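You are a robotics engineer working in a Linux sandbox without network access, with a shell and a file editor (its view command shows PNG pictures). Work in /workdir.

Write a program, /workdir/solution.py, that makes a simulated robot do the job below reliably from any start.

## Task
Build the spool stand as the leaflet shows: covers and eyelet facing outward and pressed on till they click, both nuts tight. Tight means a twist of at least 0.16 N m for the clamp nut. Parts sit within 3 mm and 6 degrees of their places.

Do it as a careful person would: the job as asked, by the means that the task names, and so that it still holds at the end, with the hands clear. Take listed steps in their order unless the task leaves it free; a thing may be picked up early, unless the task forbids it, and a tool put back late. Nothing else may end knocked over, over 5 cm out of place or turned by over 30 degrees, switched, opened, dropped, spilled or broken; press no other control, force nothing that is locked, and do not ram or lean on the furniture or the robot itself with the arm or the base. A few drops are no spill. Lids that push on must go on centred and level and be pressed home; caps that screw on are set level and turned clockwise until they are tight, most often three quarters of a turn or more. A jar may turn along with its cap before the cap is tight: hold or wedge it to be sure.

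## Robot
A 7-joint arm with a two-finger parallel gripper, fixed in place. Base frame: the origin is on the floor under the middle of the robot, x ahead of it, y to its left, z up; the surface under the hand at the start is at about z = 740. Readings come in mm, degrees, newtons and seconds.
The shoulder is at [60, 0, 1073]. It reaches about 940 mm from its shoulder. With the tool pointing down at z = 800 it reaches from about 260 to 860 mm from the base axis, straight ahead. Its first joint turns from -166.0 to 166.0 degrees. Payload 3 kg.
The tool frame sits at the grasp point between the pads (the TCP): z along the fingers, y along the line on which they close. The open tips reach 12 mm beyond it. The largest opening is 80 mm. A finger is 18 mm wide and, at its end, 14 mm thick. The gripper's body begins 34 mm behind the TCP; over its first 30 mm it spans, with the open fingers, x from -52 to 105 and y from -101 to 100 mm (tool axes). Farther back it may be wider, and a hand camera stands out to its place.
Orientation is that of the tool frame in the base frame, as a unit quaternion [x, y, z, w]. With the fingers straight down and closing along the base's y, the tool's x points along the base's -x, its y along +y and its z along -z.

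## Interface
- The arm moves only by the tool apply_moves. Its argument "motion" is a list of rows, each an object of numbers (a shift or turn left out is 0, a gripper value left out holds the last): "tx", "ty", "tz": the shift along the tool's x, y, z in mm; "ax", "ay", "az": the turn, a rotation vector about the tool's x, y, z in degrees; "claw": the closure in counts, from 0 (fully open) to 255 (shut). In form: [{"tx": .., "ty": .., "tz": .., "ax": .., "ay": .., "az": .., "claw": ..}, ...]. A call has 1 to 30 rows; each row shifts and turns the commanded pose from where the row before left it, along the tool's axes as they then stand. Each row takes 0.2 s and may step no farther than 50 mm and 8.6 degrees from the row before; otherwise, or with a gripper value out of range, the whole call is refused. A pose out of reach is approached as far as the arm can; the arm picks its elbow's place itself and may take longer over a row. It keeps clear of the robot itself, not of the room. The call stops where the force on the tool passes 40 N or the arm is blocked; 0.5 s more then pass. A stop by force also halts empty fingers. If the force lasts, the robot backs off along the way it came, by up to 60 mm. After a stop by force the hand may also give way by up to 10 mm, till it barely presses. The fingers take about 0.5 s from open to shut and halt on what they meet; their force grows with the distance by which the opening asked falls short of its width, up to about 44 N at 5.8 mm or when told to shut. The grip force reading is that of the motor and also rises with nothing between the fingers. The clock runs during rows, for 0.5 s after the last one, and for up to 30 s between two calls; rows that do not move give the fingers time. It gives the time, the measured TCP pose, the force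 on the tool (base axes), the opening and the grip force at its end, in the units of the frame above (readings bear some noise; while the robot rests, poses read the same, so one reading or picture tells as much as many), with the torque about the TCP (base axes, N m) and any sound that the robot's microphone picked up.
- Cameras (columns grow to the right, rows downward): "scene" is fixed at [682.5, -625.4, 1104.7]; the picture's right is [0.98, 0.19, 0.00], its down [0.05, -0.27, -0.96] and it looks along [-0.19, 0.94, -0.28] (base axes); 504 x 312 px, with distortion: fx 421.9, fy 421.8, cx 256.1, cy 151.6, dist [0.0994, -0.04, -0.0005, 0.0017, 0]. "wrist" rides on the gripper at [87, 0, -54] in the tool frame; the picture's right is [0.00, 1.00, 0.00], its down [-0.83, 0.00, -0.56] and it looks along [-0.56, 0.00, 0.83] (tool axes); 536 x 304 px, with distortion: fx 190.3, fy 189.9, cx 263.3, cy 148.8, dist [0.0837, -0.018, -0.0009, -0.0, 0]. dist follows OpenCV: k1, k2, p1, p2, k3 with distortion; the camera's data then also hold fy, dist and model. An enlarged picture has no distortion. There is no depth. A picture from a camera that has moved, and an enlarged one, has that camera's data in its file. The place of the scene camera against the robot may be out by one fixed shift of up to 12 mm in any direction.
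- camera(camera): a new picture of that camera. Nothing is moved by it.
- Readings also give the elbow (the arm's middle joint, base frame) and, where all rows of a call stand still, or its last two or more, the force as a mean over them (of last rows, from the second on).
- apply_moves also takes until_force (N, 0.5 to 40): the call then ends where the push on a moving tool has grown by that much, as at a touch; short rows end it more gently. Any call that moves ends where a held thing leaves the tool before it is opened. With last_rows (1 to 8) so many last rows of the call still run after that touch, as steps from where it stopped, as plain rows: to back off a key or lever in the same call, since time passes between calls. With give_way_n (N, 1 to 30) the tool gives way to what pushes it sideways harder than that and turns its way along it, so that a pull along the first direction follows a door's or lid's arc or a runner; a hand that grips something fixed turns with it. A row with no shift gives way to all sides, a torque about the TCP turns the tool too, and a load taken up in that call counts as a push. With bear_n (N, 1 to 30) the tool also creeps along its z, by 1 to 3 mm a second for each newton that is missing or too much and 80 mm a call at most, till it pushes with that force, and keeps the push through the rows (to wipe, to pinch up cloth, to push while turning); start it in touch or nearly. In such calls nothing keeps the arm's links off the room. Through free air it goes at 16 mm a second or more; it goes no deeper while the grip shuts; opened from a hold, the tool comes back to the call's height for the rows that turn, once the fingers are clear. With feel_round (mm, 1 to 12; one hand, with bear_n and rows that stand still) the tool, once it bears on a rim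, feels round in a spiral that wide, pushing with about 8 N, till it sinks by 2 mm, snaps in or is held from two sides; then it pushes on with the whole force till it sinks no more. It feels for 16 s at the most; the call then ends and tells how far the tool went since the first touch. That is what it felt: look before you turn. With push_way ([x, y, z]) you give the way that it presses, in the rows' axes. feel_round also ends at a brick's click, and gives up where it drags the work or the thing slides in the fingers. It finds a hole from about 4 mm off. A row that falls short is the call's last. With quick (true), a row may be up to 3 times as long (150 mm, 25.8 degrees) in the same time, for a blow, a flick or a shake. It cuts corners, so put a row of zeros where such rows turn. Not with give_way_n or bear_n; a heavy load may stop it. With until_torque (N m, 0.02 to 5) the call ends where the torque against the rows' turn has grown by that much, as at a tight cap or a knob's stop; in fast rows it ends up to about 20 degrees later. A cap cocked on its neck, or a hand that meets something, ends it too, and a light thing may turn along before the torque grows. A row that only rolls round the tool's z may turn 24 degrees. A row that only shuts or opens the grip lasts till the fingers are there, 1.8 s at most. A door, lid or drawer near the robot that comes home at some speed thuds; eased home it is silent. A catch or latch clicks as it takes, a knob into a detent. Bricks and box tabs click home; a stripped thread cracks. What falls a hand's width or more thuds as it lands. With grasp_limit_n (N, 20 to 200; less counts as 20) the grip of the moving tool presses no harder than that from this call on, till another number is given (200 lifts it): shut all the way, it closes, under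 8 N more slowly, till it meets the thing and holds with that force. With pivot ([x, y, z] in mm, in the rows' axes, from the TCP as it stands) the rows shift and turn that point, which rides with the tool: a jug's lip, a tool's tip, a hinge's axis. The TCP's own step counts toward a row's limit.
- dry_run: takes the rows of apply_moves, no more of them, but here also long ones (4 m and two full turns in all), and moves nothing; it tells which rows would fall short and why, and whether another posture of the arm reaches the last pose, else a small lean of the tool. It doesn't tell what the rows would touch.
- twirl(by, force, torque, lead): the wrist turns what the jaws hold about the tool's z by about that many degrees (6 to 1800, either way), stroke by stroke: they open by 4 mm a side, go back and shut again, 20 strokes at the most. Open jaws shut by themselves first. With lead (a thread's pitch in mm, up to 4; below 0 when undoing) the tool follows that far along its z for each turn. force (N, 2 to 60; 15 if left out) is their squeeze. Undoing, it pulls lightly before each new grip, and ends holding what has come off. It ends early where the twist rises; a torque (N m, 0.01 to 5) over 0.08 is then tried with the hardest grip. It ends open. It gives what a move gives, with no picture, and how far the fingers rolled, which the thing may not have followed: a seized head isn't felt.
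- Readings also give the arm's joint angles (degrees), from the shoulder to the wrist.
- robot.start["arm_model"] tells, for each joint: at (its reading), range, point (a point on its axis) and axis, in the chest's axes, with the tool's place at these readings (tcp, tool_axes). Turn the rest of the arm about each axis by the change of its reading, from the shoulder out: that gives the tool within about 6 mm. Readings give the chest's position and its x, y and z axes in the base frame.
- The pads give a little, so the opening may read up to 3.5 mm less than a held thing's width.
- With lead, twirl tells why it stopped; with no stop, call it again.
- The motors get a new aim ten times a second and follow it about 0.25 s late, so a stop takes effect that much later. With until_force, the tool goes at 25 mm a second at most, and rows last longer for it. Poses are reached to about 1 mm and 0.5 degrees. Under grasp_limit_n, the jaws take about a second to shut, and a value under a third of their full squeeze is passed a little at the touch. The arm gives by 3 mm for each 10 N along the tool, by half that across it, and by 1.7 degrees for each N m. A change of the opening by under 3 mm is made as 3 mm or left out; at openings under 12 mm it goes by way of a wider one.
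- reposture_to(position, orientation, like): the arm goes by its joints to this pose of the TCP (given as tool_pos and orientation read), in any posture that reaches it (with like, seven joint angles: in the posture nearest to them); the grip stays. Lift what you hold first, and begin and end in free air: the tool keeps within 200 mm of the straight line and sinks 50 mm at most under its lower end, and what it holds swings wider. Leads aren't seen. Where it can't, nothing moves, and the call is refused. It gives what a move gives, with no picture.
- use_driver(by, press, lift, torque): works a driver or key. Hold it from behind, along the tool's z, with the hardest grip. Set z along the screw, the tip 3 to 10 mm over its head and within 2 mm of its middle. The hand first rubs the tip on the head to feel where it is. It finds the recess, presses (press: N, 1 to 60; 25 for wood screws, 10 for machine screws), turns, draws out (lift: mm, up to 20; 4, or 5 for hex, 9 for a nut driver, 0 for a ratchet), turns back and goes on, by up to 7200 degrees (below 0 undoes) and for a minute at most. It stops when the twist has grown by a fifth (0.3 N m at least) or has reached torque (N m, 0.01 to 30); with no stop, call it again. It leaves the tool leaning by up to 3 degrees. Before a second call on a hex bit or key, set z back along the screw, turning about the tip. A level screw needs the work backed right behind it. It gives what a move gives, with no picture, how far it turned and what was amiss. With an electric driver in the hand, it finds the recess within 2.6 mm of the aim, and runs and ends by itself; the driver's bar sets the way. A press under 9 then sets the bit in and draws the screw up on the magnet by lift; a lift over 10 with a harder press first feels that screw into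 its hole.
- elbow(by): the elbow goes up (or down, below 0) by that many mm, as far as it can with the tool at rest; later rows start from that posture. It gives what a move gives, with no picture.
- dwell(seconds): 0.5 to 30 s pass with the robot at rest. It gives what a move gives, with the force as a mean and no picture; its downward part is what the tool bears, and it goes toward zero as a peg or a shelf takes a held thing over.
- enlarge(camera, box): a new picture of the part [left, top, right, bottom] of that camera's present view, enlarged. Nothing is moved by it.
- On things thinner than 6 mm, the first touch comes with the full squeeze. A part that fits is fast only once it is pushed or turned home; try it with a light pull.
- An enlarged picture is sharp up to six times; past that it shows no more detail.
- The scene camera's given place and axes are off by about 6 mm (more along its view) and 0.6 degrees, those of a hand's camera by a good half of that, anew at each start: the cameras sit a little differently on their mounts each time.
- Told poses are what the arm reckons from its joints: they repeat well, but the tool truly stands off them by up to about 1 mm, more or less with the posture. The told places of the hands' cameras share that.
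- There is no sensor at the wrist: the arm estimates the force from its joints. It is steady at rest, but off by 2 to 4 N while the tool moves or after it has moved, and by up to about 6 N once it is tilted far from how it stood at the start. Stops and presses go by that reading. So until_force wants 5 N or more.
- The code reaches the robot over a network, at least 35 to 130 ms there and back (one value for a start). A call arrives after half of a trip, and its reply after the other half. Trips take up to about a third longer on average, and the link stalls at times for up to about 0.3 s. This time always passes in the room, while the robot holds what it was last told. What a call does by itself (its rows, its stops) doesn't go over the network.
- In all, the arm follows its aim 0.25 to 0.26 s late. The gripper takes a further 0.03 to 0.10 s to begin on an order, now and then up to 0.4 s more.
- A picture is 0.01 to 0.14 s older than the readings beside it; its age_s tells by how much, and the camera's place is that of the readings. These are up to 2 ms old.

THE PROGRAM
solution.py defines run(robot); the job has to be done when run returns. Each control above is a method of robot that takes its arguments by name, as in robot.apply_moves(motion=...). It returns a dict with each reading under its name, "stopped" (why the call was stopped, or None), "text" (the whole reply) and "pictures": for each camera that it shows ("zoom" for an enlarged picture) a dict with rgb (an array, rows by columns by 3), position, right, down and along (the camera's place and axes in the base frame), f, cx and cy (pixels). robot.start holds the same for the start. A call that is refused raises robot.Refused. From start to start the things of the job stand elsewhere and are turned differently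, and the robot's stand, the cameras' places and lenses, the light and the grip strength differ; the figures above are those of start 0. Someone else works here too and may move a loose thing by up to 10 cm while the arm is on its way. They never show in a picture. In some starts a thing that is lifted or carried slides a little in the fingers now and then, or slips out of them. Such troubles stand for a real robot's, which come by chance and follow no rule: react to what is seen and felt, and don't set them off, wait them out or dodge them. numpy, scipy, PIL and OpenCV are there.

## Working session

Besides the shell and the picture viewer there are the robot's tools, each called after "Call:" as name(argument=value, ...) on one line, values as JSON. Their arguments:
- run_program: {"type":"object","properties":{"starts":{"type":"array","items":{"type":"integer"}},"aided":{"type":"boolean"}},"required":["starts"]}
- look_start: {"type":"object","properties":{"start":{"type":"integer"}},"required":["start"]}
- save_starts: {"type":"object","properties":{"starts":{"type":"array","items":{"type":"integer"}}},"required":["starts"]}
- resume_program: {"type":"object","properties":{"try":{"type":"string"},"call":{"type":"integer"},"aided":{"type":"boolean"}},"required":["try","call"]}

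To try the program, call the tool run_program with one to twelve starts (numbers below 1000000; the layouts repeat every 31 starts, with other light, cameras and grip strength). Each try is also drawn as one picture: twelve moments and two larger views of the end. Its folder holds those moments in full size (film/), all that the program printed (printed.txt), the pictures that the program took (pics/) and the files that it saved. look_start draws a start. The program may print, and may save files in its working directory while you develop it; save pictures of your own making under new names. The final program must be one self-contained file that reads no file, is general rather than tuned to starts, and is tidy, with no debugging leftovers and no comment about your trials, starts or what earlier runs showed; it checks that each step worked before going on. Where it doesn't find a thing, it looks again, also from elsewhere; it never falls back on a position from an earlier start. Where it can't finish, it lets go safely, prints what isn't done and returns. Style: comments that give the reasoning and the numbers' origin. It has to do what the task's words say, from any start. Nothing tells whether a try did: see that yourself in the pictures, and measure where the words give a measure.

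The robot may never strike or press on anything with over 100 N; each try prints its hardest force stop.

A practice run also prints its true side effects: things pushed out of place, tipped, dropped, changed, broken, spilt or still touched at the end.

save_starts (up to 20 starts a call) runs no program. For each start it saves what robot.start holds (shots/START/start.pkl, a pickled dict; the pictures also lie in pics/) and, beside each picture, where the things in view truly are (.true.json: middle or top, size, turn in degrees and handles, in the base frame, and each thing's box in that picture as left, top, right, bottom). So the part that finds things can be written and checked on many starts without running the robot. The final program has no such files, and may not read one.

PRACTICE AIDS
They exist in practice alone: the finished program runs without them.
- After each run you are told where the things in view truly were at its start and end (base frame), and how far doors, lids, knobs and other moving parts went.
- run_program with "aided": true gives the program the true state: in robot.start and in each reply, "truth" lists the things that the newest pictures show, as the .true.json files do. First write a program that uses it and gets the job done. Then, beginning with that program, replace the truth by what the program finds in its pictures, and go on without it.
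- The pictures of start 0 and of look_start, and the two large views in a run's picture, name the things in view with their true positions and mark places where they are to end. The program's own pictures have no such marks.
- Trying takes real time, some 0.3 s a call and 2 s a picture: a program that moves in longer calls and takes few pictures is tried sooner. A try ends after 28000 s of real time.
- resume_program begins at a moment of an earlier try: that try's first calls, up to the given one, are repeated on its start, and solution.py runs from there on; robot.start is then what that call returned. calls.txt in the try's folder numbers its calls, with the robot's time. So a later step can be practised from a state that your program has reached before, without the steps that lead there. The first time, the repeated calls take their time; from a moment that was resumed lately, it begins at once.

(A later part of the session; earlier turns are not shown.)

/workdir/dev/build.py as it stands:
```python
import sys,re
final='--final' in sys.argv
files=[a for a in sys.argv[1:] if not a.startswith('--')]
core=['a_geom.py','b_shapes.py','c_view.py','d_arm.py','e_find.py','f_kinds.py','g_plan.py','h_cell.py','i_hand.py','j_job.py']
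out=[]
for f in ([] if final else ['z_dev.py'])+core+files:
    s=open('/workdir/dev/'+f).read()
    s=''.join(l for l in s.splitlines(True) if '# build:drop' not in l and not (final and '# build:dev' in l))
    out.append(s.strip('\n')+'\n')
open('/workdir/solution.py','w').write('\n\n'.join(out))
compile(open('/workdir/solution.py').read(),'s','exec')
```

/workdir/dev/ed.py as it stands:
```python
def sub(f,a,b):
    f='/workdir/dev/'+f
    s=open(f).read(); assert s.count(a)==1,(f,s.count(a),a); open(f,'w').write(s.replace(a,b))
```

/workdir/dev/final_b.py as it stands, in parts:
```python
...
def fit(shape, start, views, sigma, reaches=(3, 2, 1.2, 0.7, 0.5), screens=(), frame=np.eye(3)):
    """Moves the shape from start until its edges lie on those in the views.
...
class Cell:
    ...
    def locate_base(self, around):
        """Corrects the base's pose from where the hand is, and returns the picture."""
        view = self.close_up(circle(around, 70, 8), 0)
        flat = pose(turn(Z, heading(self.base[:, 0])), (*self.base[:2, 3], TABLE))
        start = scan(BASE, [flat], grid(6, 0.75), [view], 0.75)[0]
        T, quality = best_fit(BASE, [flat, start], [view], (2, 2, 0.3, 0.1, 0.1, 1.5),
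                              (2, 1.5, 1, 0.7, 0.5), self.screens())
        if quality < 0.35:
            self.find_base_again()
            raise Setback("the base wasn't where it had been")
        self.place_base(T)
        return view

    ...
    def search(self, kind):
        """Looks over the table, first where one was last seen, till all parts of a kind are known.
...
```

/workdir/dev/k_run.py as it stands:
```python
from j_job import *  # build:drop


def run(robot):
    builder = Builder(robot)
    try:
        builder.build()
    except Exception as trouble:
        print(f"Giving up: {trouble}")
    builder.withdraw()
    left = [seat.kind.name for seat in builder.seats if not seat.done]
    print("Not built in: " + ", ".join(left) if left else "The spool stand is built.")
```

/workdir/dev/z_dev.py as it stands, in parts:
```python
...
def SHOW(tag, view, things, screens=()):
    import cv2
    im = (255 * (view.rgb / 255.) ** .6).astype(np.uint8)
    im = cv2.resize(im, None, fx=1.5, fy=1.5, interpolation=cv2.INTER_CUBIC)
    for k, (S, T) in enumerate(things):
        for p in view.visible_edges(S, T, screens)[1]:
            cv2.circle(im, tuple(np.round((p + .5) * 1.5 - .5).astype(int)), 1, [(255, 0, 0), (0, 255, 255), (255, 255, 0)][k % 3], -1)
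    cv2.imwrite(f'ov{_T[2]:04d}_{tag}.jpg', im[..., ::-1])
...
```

```bash
cd /workdir; ls runs | tail -15; for d in runs/051*; do echo $d; grep -h "  base " $d/printed.txt | awk '{for(i=1;i<=NF;i++) if($i=="base"){printf "%s ", $(i+1)}}'; echo; done; grep -n "  base " runs/051*311*/printed.txt | head -50
```

```text
048_start26
049_start26
050_start26
051_start310
051_start311
051_start312
051_start313
051_start314
051_start315
051_start316
051_start317
051_start318
051_start319
051_start320
051_start336
runs/051_start310

runs/051_start311

runs/051_start312

runs/051_start313

runs/051_start314

runs/051_start315

runs/051_start316

runs/051_start317

runs/051_start318

runs/051_start319

runs/051_start320

runs/051_start336
```

```bash
cd /workdir; ls runs/051_start311; head -40 runs/051_start311/printed.txt; sed -n 1,63p dev/z_dev.py
```

```text
calls.txt
film
film.png
joints.txt
keep.pkl
log.txt
ov0048_locate.jpg
ov0059_inspect.jpg
ov0072_locate.jpg
ov0083_inspect.jpg
ov0096_locate.jpg
ov0107_inspect.jpg
ov0147_confirm.jpg
ov0151_locate.jpg
ov0162_inspect.jpg
ov0177_locate.jpg
ov0189_inspect.jpg
ov0202_locate.jpg
ov0213_inspect.jpg
ov0251_confirm.jpg
ov0255_locate.jpg
ov0266_inspect.jpg
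ov0279_locate.jpg
ov0290_inspect.jpg
ov0291_host.jpg
ov0313_gap.jpg
ov0320_gap.jpg
ov0326_host.jpg
ov0327_confirm.jpg
ov0331_locate.jpg
ov0342_inspect.jpg
ov0356_locate.jpg
ov0367_inspect.jpg
ov0368_host.jpg
ov0392_gap.jpg
ov0399_gap.jpg
ov0405_host.jpg
ov0406_confirm.jpg
ov0410_locate.jpg
ov0422_inspect.jpg
ov0436_locate.jpg
ov0447_inspect.jpg
ov0448_host.jpg
ov0471_gap.jpg
ov0478_gap.jpg
ov0484_host.jpg
ov0485_confirm.jpg
ov0489_locate.jpg
ov0501_inspect.jpg
ov0516_locate.jpg
ov0527_inspect.jpg
ov0528_host.jpg
ov0548_gap.jpg
ov0555_gap.jpg
ov0561_host.jpg
ov0562_confirm.jpg
ov0565_host.jpg
ov0566_confirm.jpg
ov0567_confirm.jpg
ov0570_locate.jpg
ov0582_inspect.jpg
ov0595_locate.jpg
ov0606_inspect.jpg
ov0607_host.jpg
ov0624_gap.jpg
ov0631_gap.jpg
ov0637_host.jpg
ov0651_host.jpg
ov0664_host.jpg
ov0665_confirm.jpg
ov0668_host.jpg
ov0669_confirm.jpg
ov0670_confirm.jpg
ov0673_locate.jpg
ov0684_inspect.jpg
ov0698_locate.jpg
ov0709_inspect.jpg
ov0722_locate.jpg
ov0733_inspect.jpg
ov0734_host.jpg
ov0752_gap.jpg
ov0759_gap.jpg
ov0765_host.jpg
ov0777_host.jpg
ov0778_confirm.jpg
ov0782_locate.jpg
ov0793_inspect.jpg
ov0835_confirm.jpg
ov0839_locate.jpg
ov0850_inspect.jpg
ov1003_confirm.jpg
ov1007_locate.jpg
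ov1018_inspect.jpg
ov1031_locate.jpg
ov1042_inspect.jpg
ov1183_confirm.jpg
ov1187_locate.jpg
ov1198_inspect.jpg
ov1208_locate.jpg
ov1219_inspect.jpg
ov1252_confirm.jpg
ov1256_locate.jpg
ov1267_inspect.jpg
ov1281_locate.jpg
ov1292_inspect.jpg
ov1293_host.jpg
ov1334_host.jpg
ov1346_host.jpg
ov1347_confirm.jpg
pics
printed.txt
solution.py
state_1004.bin
state_1184.bin
state_1253.bin
state_148.bin
state_252.bin
state_328.bin
state_407.bin
state_46.bin
state_486.bin
state_563.bin
state_648.bin
state_666.bin
state_779.bin
state_836.bin
trace.txt
Setback at 968 s, with the cover next: stopped in row 3: the force on the tool changed by as much as was asked; the commanded pose now lies on the row's line, as far along as the tool got
done
import pickle, time, base64, zlib
import numpy as np
np.set_printoptions(suppress=True, linewidth=200)
_LOG = []
_T = [0, time.time(), 0]
def LOG(*a):
    s = ' '.join(str(x) for x in a).replace('array', '').replace('np.float64', '')
    s = ' '.join(s.split()).replace('([', '[').replace('])', ']').replace('[ ', '[').replace(' ]', ']').replace(' ,', ',').replace('-0.,', '0,').replace('-0. ', '0 ').replace('-0.]', '0]').replace('.,', ',').replace('. ', ' ').replace('.]', ']').replace(',', '')
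    try:
        with open('log.txt', 'a') as f: f.write(f'{_T[0]:.0f} #{_T[2]} {s}\n')
    except OSError: pass
def NOTE(r):
    _T[0] = r['t']
    with open('joints.txt', 'a') as f: f.write(f"{_T[2]} {r['tool_pos']} {r['joint angles']} {r['elbow']}\n")
    extra = {k: v for k, v in r.items() if k not in ('stopped', 'text', 't', 'tool_pos', 'orientation', 'ft_force', 'wrist_torque', 'opening', 'grasp_force', 'joint angles', 'elbow', 'chest position', 'chest axes', 'arm_model', 'pictures', 'truth', 'mean force', "joints allow a turn about the tool's z of")}
    extra = {k: v for k, v in extra.items() if not k.startswith('stopped') and 'its own' not in k and 'so far' not in k}
    st = r['stopped']
    if st and 'by as much as was asked' in st: st = None
    if st or extra: LOG('   !', st, extra or '', r['ft_force'])
class Counting:
    def __init__(s, robot): s.r = robot; s.start = robot.start; s.Refused = robot.Refused
    def __getattr__(s, n):
        f = getattr(s.r, n)
        def call(**k):
            _T[2] += 1
            if time.time() - _T[1] > globals().get('CAP', 9000): raise Enough
            r = f(**k)
            if n == 'enlarge' and r.get('truth'):
                L = [(t['name'].split()[-1], *(int(x) for x in t['centre']), int(t['yaw']), t['tilt']) for t in r['truth'] if 'yaw' in t and 'tilt' in t and 'centre' in t]
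                with open('truth.txt', 'a') as o: o.write(f'{_T[2]} {L}\n')
            return r
        return call

def SHOW(tag, view, things, screens=()):
    import cv2
    im = (255 * (view.rgb / 255.) ** .6).astype(np.uint8)
    im = cv2.resize(im, None, fx=1.5, fy=1.5, interpolation=cv2.INTER_CUBIC)
    for k, (S, T) in enumerate(things):
        for p in view.visible_edges(S, T, screens)[1]:
            cv2.circle(im, tuple(np.round((p + .5) * 1.5 - .5).astype(int)), 1, [(255, 0, 0), (0, 255, 255), (255, 255, 0)][k % 3], -1)
    cv2.imwrite(f'ov{_T[2]:04d}_{tag}.jpg', im[..., ::-1])
def KEEP(tag, view, **k):
    pic = dict(rgb=view.rgb, f=view.f, cx=view.centre[0], cy=view.centre[1], position=view.told[:3, 3], right=view.told[:3, 0], down=view.told[:3, 1], along=view.told[:3, 2])
    import cv2
    pic['rgb'] = cv2.imencode('.png', view.rgb)[1]
    with open('keep.pkl', 'ab') as f: pickle.dump(dict(tag=tag, call=_T[2], pic=pic, mount=np.linalg.inv(view.told) @ view.pose, **k), f)

def TRACE(*a):
    try:
        with open('trace.txt', 'a') as f: f.write(f'{_T[0]:.0f} #{_T[2]} ' + ' '.join(str(x) for x in a) + '\n')
    except OSError: pass
class Enough(Exception): pass
_START = [None]
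def MARK(c, seat):
    k = c.seats.index(seat)
    if not c.held and not c.way_out:
        c.arm.send([{'tz': 0}])
        idx = {id(p): i for i, p in enumerate(c.parts)}
        S = dict(start=_START[0], mount=c.mount, grey=c.grey, boards=c.boards, base=c.base, leaflet=c.leaflet, parts=[(p.kind.name, p.pose, p.seat) for p in c.parts],
                 seats=[(idx.get(id(s.part)), s.done) for s in c.seats], last_seen={k.name: v for k, v in c.last_seen.items()}, fixed=c.fixed.z.astype(np.float16), rests=c.rests.z.astype(np.float16), camera=c.camera, lens=c.lens, frame=c.frame, call=_T[2])
        open(f'state_{_T[2]}.bin', 'wb').write(zlib.compress(pickle.dumps(S)))
    LOG('STEP', k, seat.kind.name, round(time.time() - _T[1]))
    if k >= LAST: raise Enough
```

```bash
cd /workdir; for d in runs/051*; do echo -n "$d: "; grep -hE "#[0-9]+ base [0-9]" $d/log.txt | awk '{printf "%s ", $4}'; echo; done; grep -nE "#[0-9]+ base [0-9]" runs/051*311*/log.txt | head -50
```

```text
runs/051_start310: 14.159336500197663 0.68 0.74 0.62 0.79 0.67 0.69 0.73 0.68 0.74 0.75 0.66 0.78 0.76 0.64 0.58 0.72 0.75 0.63 0.51 0.76 0.8 0.77 0.58 0.72 0.61 0.64 0.63 0.69 0.73 0.57 0.62 0.69 0.52 
runs/051_start311: 13.004066085297069 0.78 0.83 0.76 0.8 0.81 0.8 0.8 0.78 0.81 0.82 0.77 0.86 0.74 0.88 0.46 0.63 0.83 0.82 0.78 0.65 0.82 0.86 0.89 0.94 0.9 0.81 0.81 0.79 0.86 0.85 0.72 0.78 0.88 0.65 
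runs/051_start312: 52.73585934612207 0.67 0.8 0.59 0.75 0.63 0.69 0.63 0.71 0.73 0.73 0.67 0.7 0.69 0.55 0.57 0.68 0.81 0.7 0.58 0.76 0.83 0.81 0.78 0.83 0.61 0.74 0.74 0.7 0.77 0.63 0.64 0.77 0.54 
runs/051_start313: 14.8770324042729 0.7 0.83 0.71 0.84 0.71 0.84 0.81 0.82 0.84 0.82 0.7 0.83 0.88 0.76 0.64 0.85 0.83 0.82 0.73 0.61 0.79 0.89 0.91 0.86 0.81 0.82 0.83 0.86 0.78 0.88 0.77 0.75 0.91 0.69 
runs/051_start314: 17.462855003626196 0.68 0.8 0.65 0.71 0.7 0.77 0.77 0.77 0.74 0.73 0.62 0.68 0.85 0.63 0.66 0.74 0.76 0.69 0.59 0.64 0.84 0.84 0.68 0.79 0.81 0.77 0.68 0.79 0.84 0.69 0.61 0.8 0.56 
runs/051_start315: 19.608498306990143 0.7 0.79 0.6 0.76 0.62 0.72 0.69 0.7 0.77 0.77 0.72 0.74 0.69 0.74 0.55 0.63 0.82 0.76 0.6 0.76 0.85 0.87 0.81 0.73 0.75 0.79 0.78 0.81 0.73 0.63 0.7 0.79 0.6 
runs/051_start316: 45.17629531533197 0.76 0.79 0.78 0.82 0.8 0.82 0.84 0.83 0.75 0.81 0.74 0.85 0.73 0.73 0.67 0.85 0.83 0.74 0.64 0.87 0.9 0.88 0.79 0.73 0.77 0.72 0.85 0.77 0.83 0.76 0.78 0.86 0.68 
runs/051_start317: 17.714836933740155 0.73 0.87 0.69 0.82 0.71 0.84 0.75 0.83 0.79 0.87 0.74 0.8 0.84 0.63 0.62 0.85 0.83 0.76 0.61 0.79 0.88 0.85 0.83 0.71 0.76 0.71 0.79 0.78 0.86 0.7 0.75 0.84 0.6 
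runs/051_start318: 17.00328887010602 0.7 0.84 0.69 0.76 0.7 0.81 0.74 0.77 0.77 0.75 0.68 0.77 0.85 0.66 0.51 0.82 0.8 0.69 0.54 0.82 0.79 0.77 0.64 0.72 0.51 0.6 0.83 0.62 0.8 0.68 0.72 0.83 0.66 
runs/051_start319: 11.254432271771286 0.74 0.85 0.68 0.73 0.72 0.84 0.69 0.78 0.82 0.8 0.71 0.78 0.81 0.64 0.69 0.76 0.81 0.68 0.56 0.74 0.84 0.89 0.78 0.78 0.83 0.7 0.7 0.71 0.76 0.62 0.66 0.86 0.61 
runs/051_start320: 10.025200147914775 0.71 0.77 0.64 0.75 0.68 0.71 0.76 0.81 0.76 0.67 0.78 0.77 0.73 0.71 0.54 0.77 0.73 0.76 0.53 0.79 0.86 0.79 0.78 0.69 0.74 0.79 0.73 0.66 0.75 0.75 0.73 0.74 0.63 
runs/051_start336: 20.865311724900447 0.74 0.87 0.63 0.77 0.76 0.8 0.77 0.84 0.8 0.83 0.77 0.75 0.84 0.64 0.67 0.76 0.82 0.7 0.65 0.75 0.91 0.89 0.8 0.87 0.79 0.73 0.8 0.8 0.75 0.73 0.72 0.86 0.63 
3:9 #6 base 13.004066085297069 [529 292 740] 0.6
44:222 #108 base 0.78 [-0.08 -0.33 0.34] [0.01 -0.04 0] 740.34
50:282 #146 base 0.83 [-0.09 -0.21 0.06] [-0.19 0.13 0.06] 740.4
72:401 #214 base 0.76 [0.08 0.57 -0.09] [0.15 -0.05 -0.14] 740.31
77:454 #250 base 0.8 [0.46 -0.04 -0.05] [0.18 -0.12 -0.04] 740.26
90:513 #291 base 0.81 [-0.23 -0.31 -0.28] [-0.23 0.16 0.05] 739.98
95:556 #326 base 0.8 [-0.22 -0.23 0.38] [-0.09 0.07 0.11] 740.36
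109:615 #368 base 0.8 [0.36 0.25 -0.37] [0.14 -0.11 -0.07] 739.99
114:658 #405 base 0.78 [-0.15 0.18 0.55] [-0.09 0.03 0.03] 740.54
127:718 #448 base 0.81 [0.05 -0.12 -0.13] [0.23 -0.12 -0.07] 740.41
132:757 #484 base 0.82 [-0.62 0.25 -0.27] [-0.08 0.14 0.01] 740.14
146:818 #528 base 0.77 [0.75 -0.28 0.18] [0.02 -0.19 0.12] 740.32
151:856 #561 base 0.86 [0.08 0.41 -0.15] [0.05 0.09 -0.01] 740.17
155:862 #565 base 0.74 [-0.47 -0.38 0.22] [-0.21 0.04 -0.01] 740.39
171:931 #607 base 0.88 [0.32 0 -0.35] [0.01 0.07 -0.1] 740.04
176:964 #637 base 0.46 [6.45 -5.14 0.36] [0.12 -0.08 0.07] 740.41
180:980 #651 base 0.63 [-6.95 4.94 -0.05] [-0.07 -0.03 0.09] 740.36
187:1007 #664 base 0.83 [0.25 -0.14 -0.12] [-0.07 0.1 -0.03] 740.24
191:1013 #668 base 0.82 [0.11 0.77 0.14] [0.4 -0.07 0.05] 740.38
213:1119 #734 base 0.78 [-0.16 -0.39 -0.39] [-0.25 -0.04 0.02] 739.99
218:1154 #765 base 0.65 [0.54 0.02 0.44] [-0.04 -0.05 0] 740.44
225:1176 #777 base 0.82 [-0.21 0.25 -0.22] [0.23 0 -0.14] 740.22
233:1195 #794 base 0.86 [-0.17 -0.17 0] [-0.15 0.1 -0.04] 740.21
236:1244 #834 base 0.89 [0.36 0.01 0.09] [0.01 -0.06 -0.05] 740.3
243:1263 #851 base 0.94 [-0.17 -0.23 -0.45] [-0.18 0.08 -0.03] 739.85
246:1295 #875 base 0.9 [0.07 0.26 0.07] [0.01 0.03 0.01] 739.93
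282:1587 #1002 base 0.81 [-0.22 0.17 0.14] [-0.11 -0.09 0] 740.07
294:1640 #1043 base 0.81 [-0.58 -0.07 -0.06] [0.26 -0.07 0.15] 740.01
297:1676 #1071 base 0.79 [0.2 -0.29 0.19] [0.05 0.03 0.15] 740.21
333:1955 #1182 base 0.86 [0.44 0.6 0.15] [-0.02 -0.05 -0.03] 740.36
347:2017 #1220 base 0.85 [-0.09 -0.23 -0.01] [-0.04 0.06 -0.18] 740.35
351:2062 #1251 base 0.72 [-0.24 -0.12 -0.12] [-0.07 0.06 0.12] 740.22
364:2122 #1293 base 0.78 [-0.06 -0.01 -0.21] [-0.01 -0.01 -0.02] 740.01
368:2169 #1334 base 0.88 [0.38 -0.13 0.38] [-0.01 -0.01 -0.05] 740.39
375:2191 #1346 base 0.65 [-0.44 0.12 -0.13] [0.02 0.02 0.06] 740.26
```

```bash
cd /workdir; sed -n 168,192p runs/051_start311/log.txt; python3 dev/sheet.py 051_start311 /tmp/s.png 631 637 651 664 2>&1 | tail -2; cat dev/sheet.py
```

```text
925 #602 grip -0.8 42.7 [-0.2 -0.41 -0.29] [0.4 0.3 -0.2] [-1.2 -0.4 0.6] [55 39.9 -1.8 107.6 2.3 33 76.8]
931 #606 inspect 0.9 0.79 0.95 0.3 [([1 -0.6 -0.1] [-0.4 0.3 0.4]) ([1.6 -0.7 -0.5] [-0.6 -0.2 0.1])]
931 #606 inspect 0.8 0.79 0.96 0.3 [([1 -0.6 -0.1] [-0.4 0.3 0.4]) ([1.3 -0.9 -0.3] [-0.6 -0.2 0.1])]
931 #607 base 0.88 [0.32 0 -0.35] [0.01 0.07 -0.1] 740.04
931 #607 host 0.91 [0.21 -0.08 -0.61] [2.2 0 0]
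940 #616 before [-8.21 -0.42 -0.23] [-0.06 -0.08 -0.27] [26.3 33 9.3 119.8 -10.7 25.4 -10.6]
950 #624 left 1.77 4.4 felt 1.9 seen 2.7 gap 2.2
954 #631 eased [2.5 2.7] [-0.6 -0.2 -0.5]
964 #637 base 0.46 [6.45 -5.14 0.36] [0.12 -0.08 0.07] 740.41
964 #637 host 0.52 [0.03 0.51 0.48] [-0.1 0.1 0]
968 #639 SETBACK Setback("stopped in row 3: the force on the tool changed by as much as was asked; the commanded pose now lies on the row's line as far along as the tool got")
976 #648 STEP 6 cover 1993
980 #651 base 0.63 [-6.95 4.94 -0.05] [-0.07 -0.03 0.09] 740.36
980 #651 host 0.85 [0.1 -0.13 -0.2] [1.6 -0.1 0.1]
985 #654 squeeze 25.5 25.8 0.1 [-0.9 -0.8 -0.3] 0
986 #655 squeeze 22.0 21.8 0.0 [-0.8 -0.7 -0.3] 0
987 #656 squeeze 18.5 19.7 3.9 [-0.4 0.2 -0.2] 0
993 #657 ! None {'heard': 'snap'} [-1.0 -0.7 -0.2]
993 #657 squeeze 0 18.2 41.5 [-1 -0.7 -0.2] 1
1007 #664 base 0.83 [0.25 -0.14 -0.12] [-0.07 0.1 -0.03] 740.24
1007 #664 host 0.97 [-0.37 -0.24 0.1] [2.9 -0.2 0]
1007 #665 confirm cover 0.9 [0 0 0.3] [-0.5 0 0]
1008 #666 STEP 7 cover 2048
1013 #668 base 0.82 [0.11 0.77 0.14] [0.4 -0.07 0.05] 740.38
1013 #668 host 0.78 [-0.06 0.15 0.68] [0.8 -0.1 0.1]
651 701_zoom.png [474.9, 372.4, 879.1]
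664 715_zoom.png [626.8, 372.8, 891.2]
import cv2,numpy as np,glob,sys,os,json
run,out=sys.argv[1:3]; ns=list(map(int,sys.argv[3:]))
E=[int(l.split()[0]) for l in open(f'/workdir/runs/{run}/calls.txt') if 'enlarge' in l]
P=sorted(glob.glob(f'/workdir/runs/{run}/pics/*_zoom.png'),key=lambda f:int(os.path.basename(f).split('_')[0]))
print(len(E),len(P)); M=dict(zip(E,P)); ims=[]; cols=3
for n in ns:
    im=cv2.imread(M[n]); im=(255*(im/255.)**.7).astype(np.uint8); im=cv2.resize(im,(640,363)); cv2.putText(im,str(n),(5,25),0,0.9,(0,0,255),2); ims.append(im)
    print(n,os.path.basename(M[n]),json.load(open(M[n][:-3]+'json'))['position'])
while len(ims)%cols: ims.append(ims[0]*0)
cv2.imwrite(out,np.vstack([np.hstack(ims[i:i+cols]) for i in range(0,len(ims),cols)]))
```

```bash
cd /workdir/dev; cat j_job.py
```

```text
from i_hand import *  # build:drop


# ---------------------------------------------------------------- the leaflet's steps

PLAY = 2.5    # degrees by which a rail or the guide can tip either way in its socket


class Seat:
    """A place in the stand.

    host: the seat of the part that carries it, or None on the base. local: the part's pose there.
    way, depth: the direction in the part's frame along which it goes in, and how far.
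    short: how far before the seat it halts under a light push. finish: what then makes it fast.
    """

    def __init__(self, kind, host, local, way, depth, short=0.0, finish=None):
        self.kind = next(k for k in KINDS if k.name == kind)
        self.host, self.local, self.way, self.depth = host, local, way, depth
        self.short, self.finish = short, finish
        self.part, self.done, self.misses = None, False, 0


class Builder(Hand):
    def __init__(self, robot):
        super().__init__(robot)
        sides = (1, -1)
        rails = [Seat("rail", None, pose(axes(y=Z, z=s * X), (s * 21.4, 0, PLATE)), -Y, 12)
                 for s in sides]
        # The pads are wider than a bearing and meet the rail just before it does.
        bearings = [Seat("bearing", rail, pose(p=(s * PIN_X, PIN_Y, 5.15)), -Z, 12.85, 1.5)
                    for rail in rails for s in sides]
        # A cover is squeezed near its middle, where the rail is thick enough to back it.
        press_cover = functools.partial(self.squeeze, point=(15, 27, 9.3), thick=18.5)
        covers = [Seat("cover", rail, pose(p=(0, 12.4, 13.25)), -Z, 4.75, 1.5, press_cover)
                  for rail in rails]
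        bar = Seat("bar", None, pose(p=SHOULDER * Z), -Z, STUD_TOP - SHOULDER)
        # The thread takes when a nut is 6 mm above the bar.
        nuts = [Seat("nut", None, pose(p=(s * POST_X, 0, SHOULDER + 8)), -Z, 12, 6, self.tighten)
                for s in sides]
        guide = Seat("guide", None, pose(axes(y=Z, z=-Y), (0, SOCKET_Y + 5, PLATE)), -Y, 12)
        press_eyelet = functools.partial(self.squeeze, point=(0, 48, 9.2), thick=19)
        eyelet = Seat("eyelet", guide, pose(p=(0, 45, 2.9)), -Z, 7.1, 1.5, press_eyelet)
        self.seats = rails + bearings + covers + [bar] + nuts + [guide, eyelet]
        self.leeway = 40    # mm that the base may be slid, well within the 5 cm that the task allows
        # A picture on which a fit breaks down is a setback like any other.
        self.troubles = Setback, robot.Refused, cv2.error, ValueError, IndexError

    def build(self):
        """Fills the seats in the leaflet's order, going back to any that a part has left."""
        setbacks = collections.Counter()
        while seat := next((s for s in self.seats if not s.done), None):
            step = seat if self.surveyed else "survey"
            try:
                if step is seat:
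                    MARK(self, seat)  # build:dev
                    self.fill(seat)
                else:
                    self.survey()
            except self.troubles as trouble:
                print(f"Setback at {self.arm.reply['t']:.0f} s, with the {seat.kind.name} next: {trouble}")
                LOG('SETBACK', repr(__import__('sys').exc_info()[1]) if isinstance(__import__('sys').exc_info()[1], Setback) else 'BUG ' + __import__('traceback').format_exc()[-900:])  # build:dev
                setbacks[step] += 1
                if setbacks[step] == (10 if step is seat else 3):
                    raise
                with contextlib.suppress(*self.troubles):
                    self.recover()

    def withdraw(self):
        """Sets down whatever is still held, and lifts the hand clear."""
        def set_down():
            if self.held:
                self.put_away()

        def last_resort():
            if self.held:
                self.arm.nudge((TABLE - self.arm.place[2]) * Z, step=5, until_force=6)
                self.let_go()

        def lift():
            self.arm.nudge(max(0, TABLE + 160 - self.arm.place[2]) * Z, step=20)

        self.bumped = False
        for step in (self.recover, set_down, self.get_out, last_resort, lift):
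            with contextlib.suppress(*self.troubles):
                step()

    def fill(self, seat):
        if not self.held and not any(s.part for s in self.seats):
            self.draw_base_near()
        if seat.part is None and not self.has_fallen_in(seat):
            if seat.kind.name == "cover" and not self.held:
                self.check_bearings(seat)
            self.insert(seat)
        if seat.finish:
            seat.finish(seat)
        self.confirm([seat])
        seat.done = True

    def has_fallen_in(self, seat):
        """Whether a part that was lost right over its seat has dropped into it."""
        kind, home = seat.kind, shifted(self.home(seat), seat.short * Z)
        middle, lost = apply(home, kind.shape.middle), self.last_seen.get(kind)
        if seat.host or self.held or lost is None or np.linalg.norm((lost - middle)[:2]) > 10:
            return False
        self.look_down_on(middle, 170)
        view = self.close_up(apply(home, kind.shape.hull), 10)
        T, quality = fit(kind.shape, home, [view], (1, 1, 1, 1, 1, 1), (2, 1.5, 1, 0.7, 0.5), self.screens())
        LOG('  fallen in?', round(quality, 2), (T[:3, 3] - home[:3, 3]).round(1))  # build:dev
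        if quality < 0.7 or np.linalg.norm(apply(T, kind.shape.middle) - middle) > 2:
            return False
        seat.part = Part(kind, T)
        seat.part.seat = inverse(self.base) @ T
        self.parts.append(seat.part)
        del self.last_seen[kind]
        return True

    def check_bearings(self, seat):
        """Once a cover has clicked on there is no getting at them. A fallen one may hide them."""
        if seat.kind in self.last_seen:
            self.search(seat.kind)
        if any(map(self.on_stand, self.loose(seat.kind))):
            self.fetch(seat.kind, self.home(seat)[None])
        self.confirm([s for s in self.seats if s.host is seat.host and s.done])

    def draw_base_near(self):
        """Slides the base by its near post, if the arm could hardly reach over the far one."""
        arm = self.arm
        posts = np.array([self.base @ pose(DOWN, (s * POST_X, 0, 26)) for s in (1, -1)])
        spare = arm.reach.posture(posts)[0]
        if spare.min() > 25 or self.leeway < 5:
            return
        way = level(arm.reach.shoulder - posts[spare.argmin(), :3, 3])
        tools = np.array([posts[spare.argmax()] @ pose(turn(Z, a)) for a in (0, 180)])
        hold = inverse(self.base) @ tools[self.planner().hand_cost(tools).argmin()]
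        self.travel(shifted(self.base @ hold, 55 * Z), 24)
        self.locate_base(self.base[:3, 3])
        self.approach(self.base @ hold, -Z, (24, 0))
        arm.jaws(0)
        before = arm.place
        # It slides at about 8 N.
        arm.nudge(way * min(self.leeway, 38 - spare.min()), step=4, until_force=25)
        self.leeway -= np.linalg.norm(arm.place - before)
        self.place_base(shifted(self.base, (arm.place - before) * (1, 1, 0)))
        arm.jaws(24)
        self.way_out = [arm.place + 50 * Z]
        self.get_out()
        self.find_base_again()

    # ---- where things belong

    def home(self, seat, lean=0.0):
        """The part's pose in its seat, with the rail or guide that carries it leaning inward."""
        return (self.leaning(seat.host, lean) if seat.host else self.base) @ seat.local

    def leaning(self, seat, lean):
        """A rail or guide tipped inward in its socket, about the middle of its foot."""
        T = seat.part.pose
        return turned(T, turn(-T[:3, 0], lean - np.degrees(np.arcsin(T[2, 2]))), apply(T, 5 * Y))

    def locate_host(self, seat):
        """Looks at the base, and at the rail or guide, which have play in their sockets."""
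        view = self.locate_base(self.home(seat)[:3, 3])
        if seat.host:
            part = seat.host.part
            T, quality = best_fit(part.shape, [self.leaning(seat.host, a) for a in (-PLAY, 0, PLAY)],
                                  [view], (0.4, 0.15, 0.7, 1.5, 0.5, 0.3), (1.5, 1, 0.7, 0.5),
                                  self.screens(part), part.pose[:3, :3])
            LOG('  host', round(quality, 2), (apply(inverse(part.pose) @ T, seat.local[:3, 3]) - seat.local[:3, 3]).round(2), rotation_vector((inverse(self.home(seat.host)) @ T)[:3, :3]).round(1))  # build:dev
            SHOW('host', view, [(part.shape, T), (BASE, self.base)], self.screens(part))  # build:dev
            KEEP('host', view, kind=part.kind.name, T=T, base=self.base, tool=self.arm.pose, opening=self.arm.opening)  # build:dev
            if quality < 0.3:
                seat.host.done = False
                raise Setback(f"the {part.kind.name} isn't in its place")
            part.pose, part.seat = T, inverse(self.base) @ T
        return view

    def confirm(self, seats):
        """Looks whether these parts, all on one side, are in their seats; in doubt, from elsewhere."""
        if self.held:
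            self.put_away()
        middle = np.mean([apply(self.home(s), s.kind.shape.middle) for s in seats], axis=0)
        # An end of the bar or a nut shows from any side, the others best from outside.
        faced = seats[0].kind.built_up is Y
        out = self.home(seats[0])[:3, 2] if faced else -middle
        asides = np.arange(-80, 81, 20) if faced else np.arange(-180, 180, 20)
        tools = np.array([pose(upright(heading(-out) + a), (*middle[:2], TABLE + 100)) for a in asides])
        cost = (self.planner().hand_cost(tools) + faced * (asides / 50) ** 2
                + [swing(T, self.arm.pose) / 200 for T in tools])
        for _ in range(2):
            self.travel(tools[cost.argmin()], 80)
            cost += 20 * (abs(wrap(asides - asides[cost.argmin()])) < 40)
            self.locate_host(seats[0])
            # A bearing that is still on its pin gets pushed home by the cover.
            astray = {seat: off for seat in seats
                      if (off := self.sight(seat)) > (7 if seat.kind.name == "bearing" else 2.5)}
            if not (seats := list(astray)):
                return
        for seat, off in astray.items():
            seat.done = False
            if np.isinf(off) or not seat.finish:
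                self.vacate(seat)
        raise Setback(f"the {seats[0].kind.name} isn't in its seat")

    def sight(self, seat):
        """How far a part is seen to be from its seat; infinite if it isn't seen at all."""
        part, shape = seat.part, seat.kind.shape
        home = seat.host.part.pose @ seat.local if seat.host else self.home(seat)
        way = home[:3, :3] @ seat.way
        view = self.close_up(apply(home, shape.hull), 10)
        fits = [fit(shape, shifted(home, -out * way), [view], (0.5, 0.5, 0.5, 1.5, 1, 1),
                    (1.5, 1, 0.7, 0.5), self.screens(part), home[:3, :3])
                for out in np.arange(0, seat.depth, 2)]
        offs = [np.linalg.norm(apply(T, shape.middle) - apply(home, shape.middle)) for T, _ in fits]
        # The arm has felt it go in, so a place farther out has to fit clearly better.
        best = np.argmax([quality - 0.12 * (off > 2.5) for (_, quality), off in zip(fits, offs)])
        T, quality = fits[best]
        LOG('  confirm', seat.kind.name, round(quality, 2), (apply(inverse(home) @ T, shape.middle) - shape.middle).round(1), rotation_vector((inverse(home) @ T)[:3, :3]).round(1))  # build:dev
        SHOW('confirm', view, [(shape, T)], self.screens(part))  # build:dev
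        KEEP('confirm', view, kind=part.kind.name, T=T, home=home, tool=self.arm.pose, opening=self.arm.opening)  # build:dev
        # A rail is dark, and so are its shadows, which leaves few of its edges to be found.
        if quality < (0.3 if shape is RAIL else 0.4):
            return np.inf
        part.pose, part.seat = T, inverse(self.base) @ T
        return offs[best]

    def vacate(self, seat):
        for other in self.seats:
            if other.part and other.host is seat:
                self.vacate(other)
        self.forget(seat.part)
        seat.part, seat.done = None, False

    # ---- building in

    def insert(self, seat):
        """Fetches a part, slides it in as far as it goes under a light push, and lets go."""
        arm, kind = self.arm, seat.kind
        spins = [pose(turn(Z, a)) for a in range(0, 360, 15 if kind.name == "nut" else 360)]
        goals = self.home(seat) @ np.array(spins)
        part = self.fetch(kind, goals)
        spin = spins[self.planner(part).hand_cost(goals @ self.grasp.tool, 2).argmin()]
        way = self.home(seat)[:3, :3] @ seat.way
        self.travel(shifted(self.home(seat) @ spin @ self.grasp.tool, 42 * Z - (seat.depth + 4) * way))
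        self.inspect()
        if not self.grasp.final:
            raise Setback(f"the {kind.name} has slid in the fingers")
        self.locate_host(seat)
        # A rail tips a little before its socket holds it, so its parts come at that lean.
        home = self.home(seat, 0 if kind.name == "eyelet" else PLAY)
        tool, way = home @ spin @ self.grasp.tool, home[:3, :3] @ seat.way
        # Over a rim, there is room for the 4 to 5 mm by which a part may slide down in the fingers.
        before = shifted(tool, -(seat.depth + (3 if seat.host else 6)) * way)
        self.approach(shifted(before, -way), -Z, (12, 3, 0))
        if not arm.settle(before, 0.4):
            raise Setback(arm.reply["stopped"])
        self.way_out.insert(0, arm.place)
        LOG('  before', ((arm.place - tool[:3, 3]) @ tool[:3, :3]).round(2), rotation_vector(arm.pose[:3, :3] @ tool[:3, :3].T).round(2), arm.joints)  # build:dev
        enter = self.plug_in if kind.name == "eyelet" else self.slide_on if seat.host else self.lower_in
        if not enter(seat, tool, way):
            seat.misses += 1
            # A second miss suggests that the part doesn't lie in the fingers as it seems to.
            self.grasp.known = seat.misses % 2 == 1
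            raise Setback(f"the {kind.name} didn't go in")
        self.let_go()
        seat.part = part
        part.pose = shifted(self.home(seat), -seat.short * way)
        part.seat = inverse(self.base) @ part.pose

    def lower_in(self, seat, tool, way):
        """Lowers the held part into a socket or over a stud; whether it got there."""
        left = self.creep(shifted(tool, 3 * way), way, 4, slack=3 + seat.short + 2) - 3
        LOG('  left', round(left, 2), round(self.push, 1))  # build:dev
        self.ease(way)
        return left < seat.short + 2.5

    def slide_on(self, seat, tool, way):
        """Slides the held part onto a rail; whether it got there.

        The rail leans away under the lightest push. It is let back upright before the fingers
        open, or it would spring back and throw the part off.
        """
        arm, height = self.arm, self.held.middle[2] - TABLE - PLATE - 5
        across = np.cross(way, Z)
        for aside in (0 * Z, -Z, Z, across, -across):
            aim = shifted(tool, 0.9 * aside)
            if aside.any():
                self.line_up(seat, aim, way)
            left = self.creep(shifted(aim, 1.5 * way), way, 3.5) - 1.5
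            # What the tool has gone beyond the part's halt, the rail has leaned.
            felt = PLAY + np.degrees((seat.short - left) / height)
            seen, gap = self.gap(seat)
            LOG('  left', round(left, 2), round(self.push, 1), 'felt', round(felt, 1), 'seen', round(seen, 1), 'gap', round(gap, 1))  # build:dev
            # A bearing that is more than half on stays there, and the cover takes it home.
            if gap < (4.5 if seat.kind.name == "bearing" else seat.short + 1.7):
                back = height * np.radians(np.clip(max(felt, seen) - 1, 0, 9))
                arm.settle(shifted(arm.pose, -back * way), 0.4)
                self.carry()
                LOG('  eased', np.round(self.gap(seat), 1), self.arm.force)  # build:dev
                return True
        return False

    def plug_in(self, seat, tool, way):
        """Slides the held eyelet into the guide as far as its catch; whether it got there.

        It fits so closely that the guide keeps whatever lean the eyelet has, and would throw it
        out on springing back. So it goes in level, and is let go with the guide drawn upright.
        """
        arm, height = self.arm, self.held.middle[2] - TABLE - PLATE - 5
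        across = np.cross(way, Z)
        # Too high it merely lifts the guide a little, too low it jams, so the aim errs upward.
        for aside in (0 * Z, Z, -Z, across, -across):
            aim = shifted(tool, 0.6 * Z + 0.8 * aside)
            self.line_up(seat, aim, way)
            left = self.creep(shifted(aim, (height * np.radians(PLAY) - 0.3) * way), way, 3)
            LOG('  left', round(left, 2), round(self.push, 1), aside.round(1))  # build:dev
            if left < seat.short:
                arm.settle(shifted(aim, -(seat.short + 0.2) * way - Z), 0.3)
                self.carry()
                # Squashed pads would flick it as they part, so the grip is slackened first.
                arm.send([{"claw": 255}] + [{"tz": 0}] * 4, grasp_limit_n=20)
                arm.send([{"claw": arm.counts(arm.opening + 3.2)}] + [{"tz": 0}] * 3)
                return True
        return False

    def line_up(self, seat, aim, way):
        """Draws the held part straight back out, and sets it before aim."""
        start = shifted(aim, -(seat.depth + 2) * way)
        self.arm.nudge((start[:3, 3] - self.arm.place) @ way * way, step=2)
        self.arm.settle(start, 0.4)

    def gap(self, seat):
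        """How far the rail leans inward, and how far the held part is from home on it."""
        host = seat.host.part
        view = self.close_up(np.vstack([apply(p.pose, p.shape.hull) for p in (host, self.held)]))
        starts = [self.leaning(seat.host, a) for a in range(-2, 15, 2)]
        T = best_fit(host.shape, starts, [view], (0.3, 0.15, 0.4, 1.2, 0.7, 0.3), (1, 0.7, 0.5),
                     self.screens(host), host.pose[:3, :3])[0]
        SHOW('gap', view, [(host.shape, T), (self.held.shape, self.held.pose)], self.screens(host))  # build:dev
        middle = apply(inverse(T @ seat.local), self.held.middle) - seat.kind.shape.middle
        return np.degrees(np.arcsin(T[2, 2])), middle[2]

    def squeeze(self, seat, point, thick):
        """Presses a push fit home between the jaws: the stand is too light to push against.

        point: the TCP in the frame of the rail or guide. thick: the two together, once home.
        """
        def tools():
            T = seat.host.part.pose
            # Where the leaflet is near, the hand has to lean away from it a little.
            return np.array([pose(turn(T[:3, 0], -lean) @ axes(y=s * level(T[:3, 2]), z=-Z), apply(T, point))
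                             for lean in (0, 5, 10) for s in (1, -1)])

        arm = self.arm
        cost = self.planner().hand_cost(tools(), 1) + np.repeat((0, 5, 10), 2)
        if np.isinf(cost).all():
            raise Setback(f"no room to press the {seat.kind.name} on")
        self.travel(shifted(tools()[cost.argmin()], 50 * Z), thick + 16)
        self.locate_host(seat)
        self.approach(tools()[cost.argmin()], -Z, (10, 0))
        clicks = arm.clicks
        for opening in (thick + 7, thick + 3.5, thick, 0):
            squeezed = arm.jaws(opening)
            LOG('  squeeze', opening, arm.opening, arm.reply['grasp_force'], arm.force, arm.clicks)  # build:dev
        for opening in (thick + 4, thick + 12):
            arm.jaws(opening)
        self.get_out()
        if squeezed < thick - 3:
            self.vacate(seat)
            raise Setback(f"the {seat.kind.name} has fallen off")
        # With no click, it must have clicked already: the catch holds it 1.4 mm farther out.
        if arm.clicks == clicks and squeezed > thick + 0.6:
            raise Setback(f"the {seat.kind.name} didn't click")

    def tighten(self, seat):
        """Screws a nut down till the twist has thrice risen to 0.2 N m, a quarter over what is asked.

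        The reading is rough, so a last stroke follows in which the pads slip on the knurl under
        the hardest grip. That takes 0.2 to 0.3 N m, too little to harm the thread.
        """
        arm = self.arm
        # The tips stay 5 mm over the bar, and so clear the cover's slope as they come round.
        place = self.home(seat)[:3, 3] + (TIP + 5) * Z
        tools = np.array([pose(upright(-yaw), place) for yaw in range(0, 360, 5)])
        tools = tools[np.argsort(arm.reach.posture(tools)[3])]
        free = ndimage.label(self.planner(seat.part).hand_cost(tools) < 14)[0]
        arc = tools[free == np.bincount(free, minlength=2)[1:].argmax() + 1][1:-1]
        # A twirl may swing either way from where it begins, so that is the middle of the free arc.
        stroke = min(5 * (len(arc) // 2), 150)
        if stroke < 30:
            raise Setback("no room to turn the nut")
        self.travel(shifted(arc[len(arc) // 2], 25 * Z), 30)
        self.locate_base(place)
        start = pose(arc[len(arc) // 2][:3, :3], self.home(seat)[:3, 3] + (TIP + 5) * Z)
        self.approach(start, -Z, (8, 0))
        stops = 0
        # The nut needs five and a half turns; after nine, only slipping pads can be the reason.
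        for _ in range(9 * 360 // stroke):
            arm.settle(start, 0.5)
            if not 19 < arm.jaws(0) < 26:
                arm.jaws(32)
                self.vacate(seat)
                raise Setback("the nut isn't on its stud")
            # Its own sideways pull has centred the fingers on the nut.
            start[:2, 3] += 0.5 * (arm.place - start[:3, 3])[:2]
            if stops == 3:
                break
            arm.read(self.robot.twirl(by=stroke, force=15, torque=0.2, lead=1))
            stops += "twist" in str(arm.reply["stopped"])
            LOG('  twirl', stroke, arm.reply.get('fingers rolled'), arm.reply.get('strokes'), stops, arm.opening, arm.force, arm.place, arm.joints)  # build:dev
            arm.jaws(31)
            self.move(arm.sweep(arm.pose, start))
        arm.jaws(0)
        arm.send([{"az": 6.0}] * (min(stroke, 60) // 6) + [{"tz": 0}] * 2)
        LOG('  slip', arm.torque, arm.reply['grasp_force'])  # build:dev
        arm.jaws(31)
        self.get_out()
```

```bash
cd /workdir; python3 - <<'E'
import glob,re,numpy as np
n=0
for f in sorted(glob.glob('runs/0[3-5]*/log.txt')):
    L=[l for l in open(f) if re.search(r'#\d+ base [01]\.\d\d? \[[^\]]*\] \[',l)]
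    for i,l in enumerate(L):
        m=re.search(r'base ([\d.]+) \[([^\]]*)\]',l); q=float(m[1]); d=np.array(m[2].split(),float); n+=1
        if np.linalg.norm(d[:2])>2.5:
            nx=L[i+1].strip() if i+1<len(L) else ''
            print(f.split('/')[1], l.strip()[:60],' -> ',nx[:50])
print(n)
E
```

```text
036_start12 2259 #1408 base 0.71 [-1.93 -1.89 -0.34] [0.04 0.01 -0.05] 7  ->  2298 #1440 base 0.85 [-0.09 -0.38 0.46] [-0.03 -0.
037_start34 545 #366 base 0.55 [3.12 2.41 -0.02] [0 -0.03 0.04] 740.54  ->  596 #410 base 0.67 [0.16 -0.29 0.17] [-0.01 0.05 0
038_start39 1458 #1082 base 0.67 [-5.71 7.22 -0.12] [0.02 -0.19 -0.07] 7  ->  1558 #1167 base 0.68 [1.13 0.63 0.21] [-0.04 0.17 
045_start187 1591 #987 base 0.32 [2.64 0.12 0.42] [0.02 -0.09 0.51] 740.4  ->  1600 #993 base 0.34 [0.18 -0.28 0.26] [0.03 -0.02 
045_start187 1609 #999 base 0.27 [3.12 0.53 0.13] [-0.02 -0.03 -0.07] 740  ->  1618 #1005 base 0.26 [4.73 0.64 -0.15] [-0.02 -0.0
045_start187 1618 #1005 base 0.26 [4.73 0.64 -0.15] [-0.02 -0.01 0.2] 739  ->  1627 #1011 base 0.27 [1.88 0.02 0.07] [-0.01 -0.01
046_start224 1083 #771 base 0.72 [-1.99 -1.79 -0.02] [-0.02 0.03 0.05] 74  ->  1118 #801 base 0.84 [0.16 -0.21 0.03] [0.07 -0.03 
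046_start225 2002 #1442 base 0.18 [-6 2.84 -0.24] [-0.02 -0.08 0.26] 739.  ->  2014 #1448 base 0.2 [0.46 6.69 0.14] [-0.01 0.01 2
046_start225 2014 #1448 base 0.2 [0.46 6.69 0.14] [-0.01 0.01 2.41] 740.1  ->  2029 #1454 base 0.24 [0.98 -0.71 0.38] [0.02 0 1.0
046_start225 2076 #1472 base 0.16 [5.98 3.3 0.04] [-0.01 -0.01 0.11] 740.  ->  2091 #1478 base 0.19 [5.24 4 -0.23] [-0.04 -0.02 -
046_start225 2091 #1478 base 0.19 [5.24 4 -0.23] [-0.04 -0.02 -1.29] 739.  ->  2106 #1484 base 0.15 [0.52 -1.03 -0.04] [-0.01 0 0
051_start311 964 #637 base 0.46 [6.45 -5.14 0.36] [0.12 -0.08 0.07] 740.4  ->  980 #651 base 0.63 [-6.95 4.94 -0.05] [-0.07 -0.03
051_start311 980 #651 base 0.63 [-6.95 4.94 -0.05] [-0.07 -0.03 0.09] 740  ->  1007 #664 base 0.83 [0.25 -0.14 -0.12] [-0.07 0.1 
3466
```

View /workdir/runs/051_start311/ov0637_host.jpg

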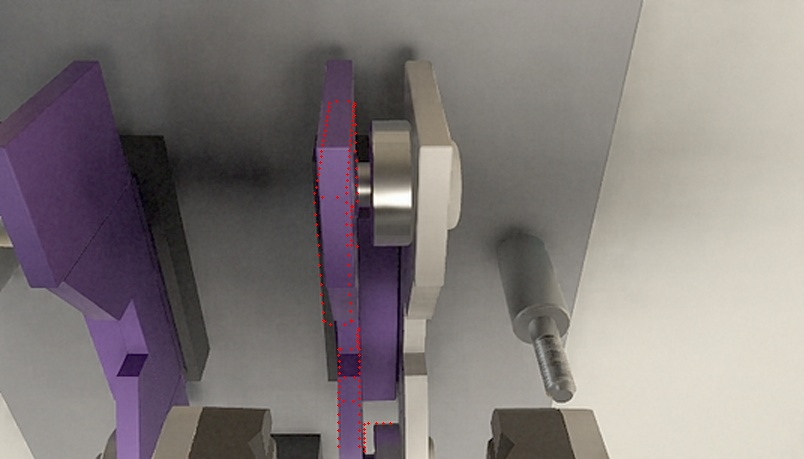

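```bash
cd /workdir/dev; cp -r bak10 /tmp/bak10_copy 2>/dev/null; mkdir -p bak11; cp [a-k]_*.py bak11/; PYTHONPATH=. python3 - <<'E'
from ed import sub
sub('h_cell.py', """        if quality < 0.35:
            SHOW('nobase'""", """        # From close by, few of its edges show, so a jump has to be borne out by a better fit.
        if quality < (0.35 if np.linalg.norm((T - self.base)[:2, 3]) < 2.5 else 0.52):
            SHOW('nobase'""")
E
sed -n 407,422p h_cell.py; python3 build.py --final k_run.py; python3 lint.py; cp ../solution.py final_c.py; wc -l ../solution.py; grep -nE "LOG|SHOW|KEEP|TRACE|MARK|NOTE|open\(|pickle|truth" ../solution.py; grep -niE "#.*(trial|start [0-9]|earlier run|practice|debug|todo)" ../solution.py; diff final_b.py final_c.py
```

```text
    def locate_base(self, around):
        """Corrects the base's pose from where the hand is, and returns the picture."""
        view = self.close_up(circle(around, 70, 8), 0)
        flat = pose(turn(Z, heading(self.base[:, 0])), (*self.base[:2, 3], TABLE))
        start = scan(BASE, [flat], grid(6, 0.75), [view], 0.75)[0]
        T, quality = best_fit(BASE, [flat, start], [view], (2, 2, 0.3, 0.1, 0.1, 1.5),
                              (2, 1.5, 1, 0.7, 0.5), self.screens())
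        LOG('  base', round(quality, 2), (T[:3, 3] - self.base[:3, 3]).round(2), rotation_vector(T[:3, :3] @ self.base[:3, :3].T).round(2), round(T[2, 3], 2))  # build:dev
        # From close by, few of its edges show, so a jump has to be borne out by a better fit.
        if quality < (0.35 if np.linalg.norm((T - self.base)[:2, 3]) < 2.5 else 0.52):
            SHOW('nobase', view, [(BASE, T)], self.screens())  # build:dev
            self.find_base_again()
            raise Setback("the base wasn't where it had been")
        self.place_base(T)
        return view

undefined []
unused global []
unused attr set()
lines 2609 longest [110, 110, 109, 109, 109, 108, 108, 108, 108, 108, 108, 107]
2609 ../solution.py
620a621
>         False where a move was stopped.
627c628,630
<             self.follow([pose(turn(spin, share) @ self.pose[:3, :3], self.place + share * shift)])
---
>             if not self.follow([pose(turn(spin, share) @ self.pose[:3, :3], self.place + share * shift)]):
>                 return False
>         return True
1074a1078,1082
>     def likeness(self, other):
>         """1 for a grasp whose tips go to the same two places, falling off over about a finger's width."""
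>         apart = np.linalg.norm(apply(self.tool, TIP * Z) - apply(other.tool, TIP * Z))
>         return abs(self.tool[:3, 1] @ other.tool[:3, 1]) * np.exp(-apart / FINGER)
> 
1162c1170
<     finals: (axis, TCP, width, gap, play) of the grasps from above with which it is built in.
---
>     finals: (axis, TCP, width, gap, play, any weakness) of the grasps from above that build it in.
1199,1200c1207,1208
<         found = [Grasp(pose(axes(y=axis, z=-self.built_up), point), width, gap, play=play)
<                  for axis, point, width, gap, play in self.finals]
---
>         found = [Grasp(pose(axes(y=axis, z=-self.built_up), point), width, gap, *weakness, play=play)
>                  for axis, point, width, gap, play, *weakness in self.finals]
1238c1246,1247
<          [(X, (0, 48, 5), 23.8, 4, 3), (Z, (0, 46, 5), 9.8, 4, 3)], holes=(GUIDE_MOUTH, 5)),
---
>          # Its round head can roll between the pads, so the flat faces are the first choice.
>          [(Z, (0, 46, 5), 9.8, 4, 3), (X, (0, 48, 5), 23.8, 4, 3, 5)], holes=(GUIDE_MOUTH, 5)),
1388c1397,1398
<             picks = np.array([self.cost(twins, g, risk=risk) + 3 * shunned.count(g) for g in grasps])
---
>             picks = np.array([self.cost(twins, g, risk=risk) + 2 * shunned.count(g)
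>                               + 2 * sum(map(g.likeness, shunned)) for g in grasps])
1881c1891,1892
<         if quality < 0.35:
---
>         # From close by, few of its edges show, so a jump has to be borne out by a better fit.
>         if quality < (0.35 if np.linalg.norm((T - self.base)[:2, 3]) < 2.5 else 0.52):
2431,2432c2442,2446
<         self.approach(shifted(tool, -(seat.depth + 4) * way), -Z, (12, 3, 0))
<         arm.settle(shifted(tool, -(seat.depth + 3) * way), 0.4)
---
>         # Over a rim, there is room for the 4 to 5 mm by which a part may slide down in the fingers.
>         before = shifted(tool, -(seat.depth + (3 if seat.host else 6)) * way)
>         self.approach(shifted(before, -way), -Z, (12, 3, 0))
>         if not arm.settle(before, 0.4):
>             raise Setback(arm.reply["stopped"])
```

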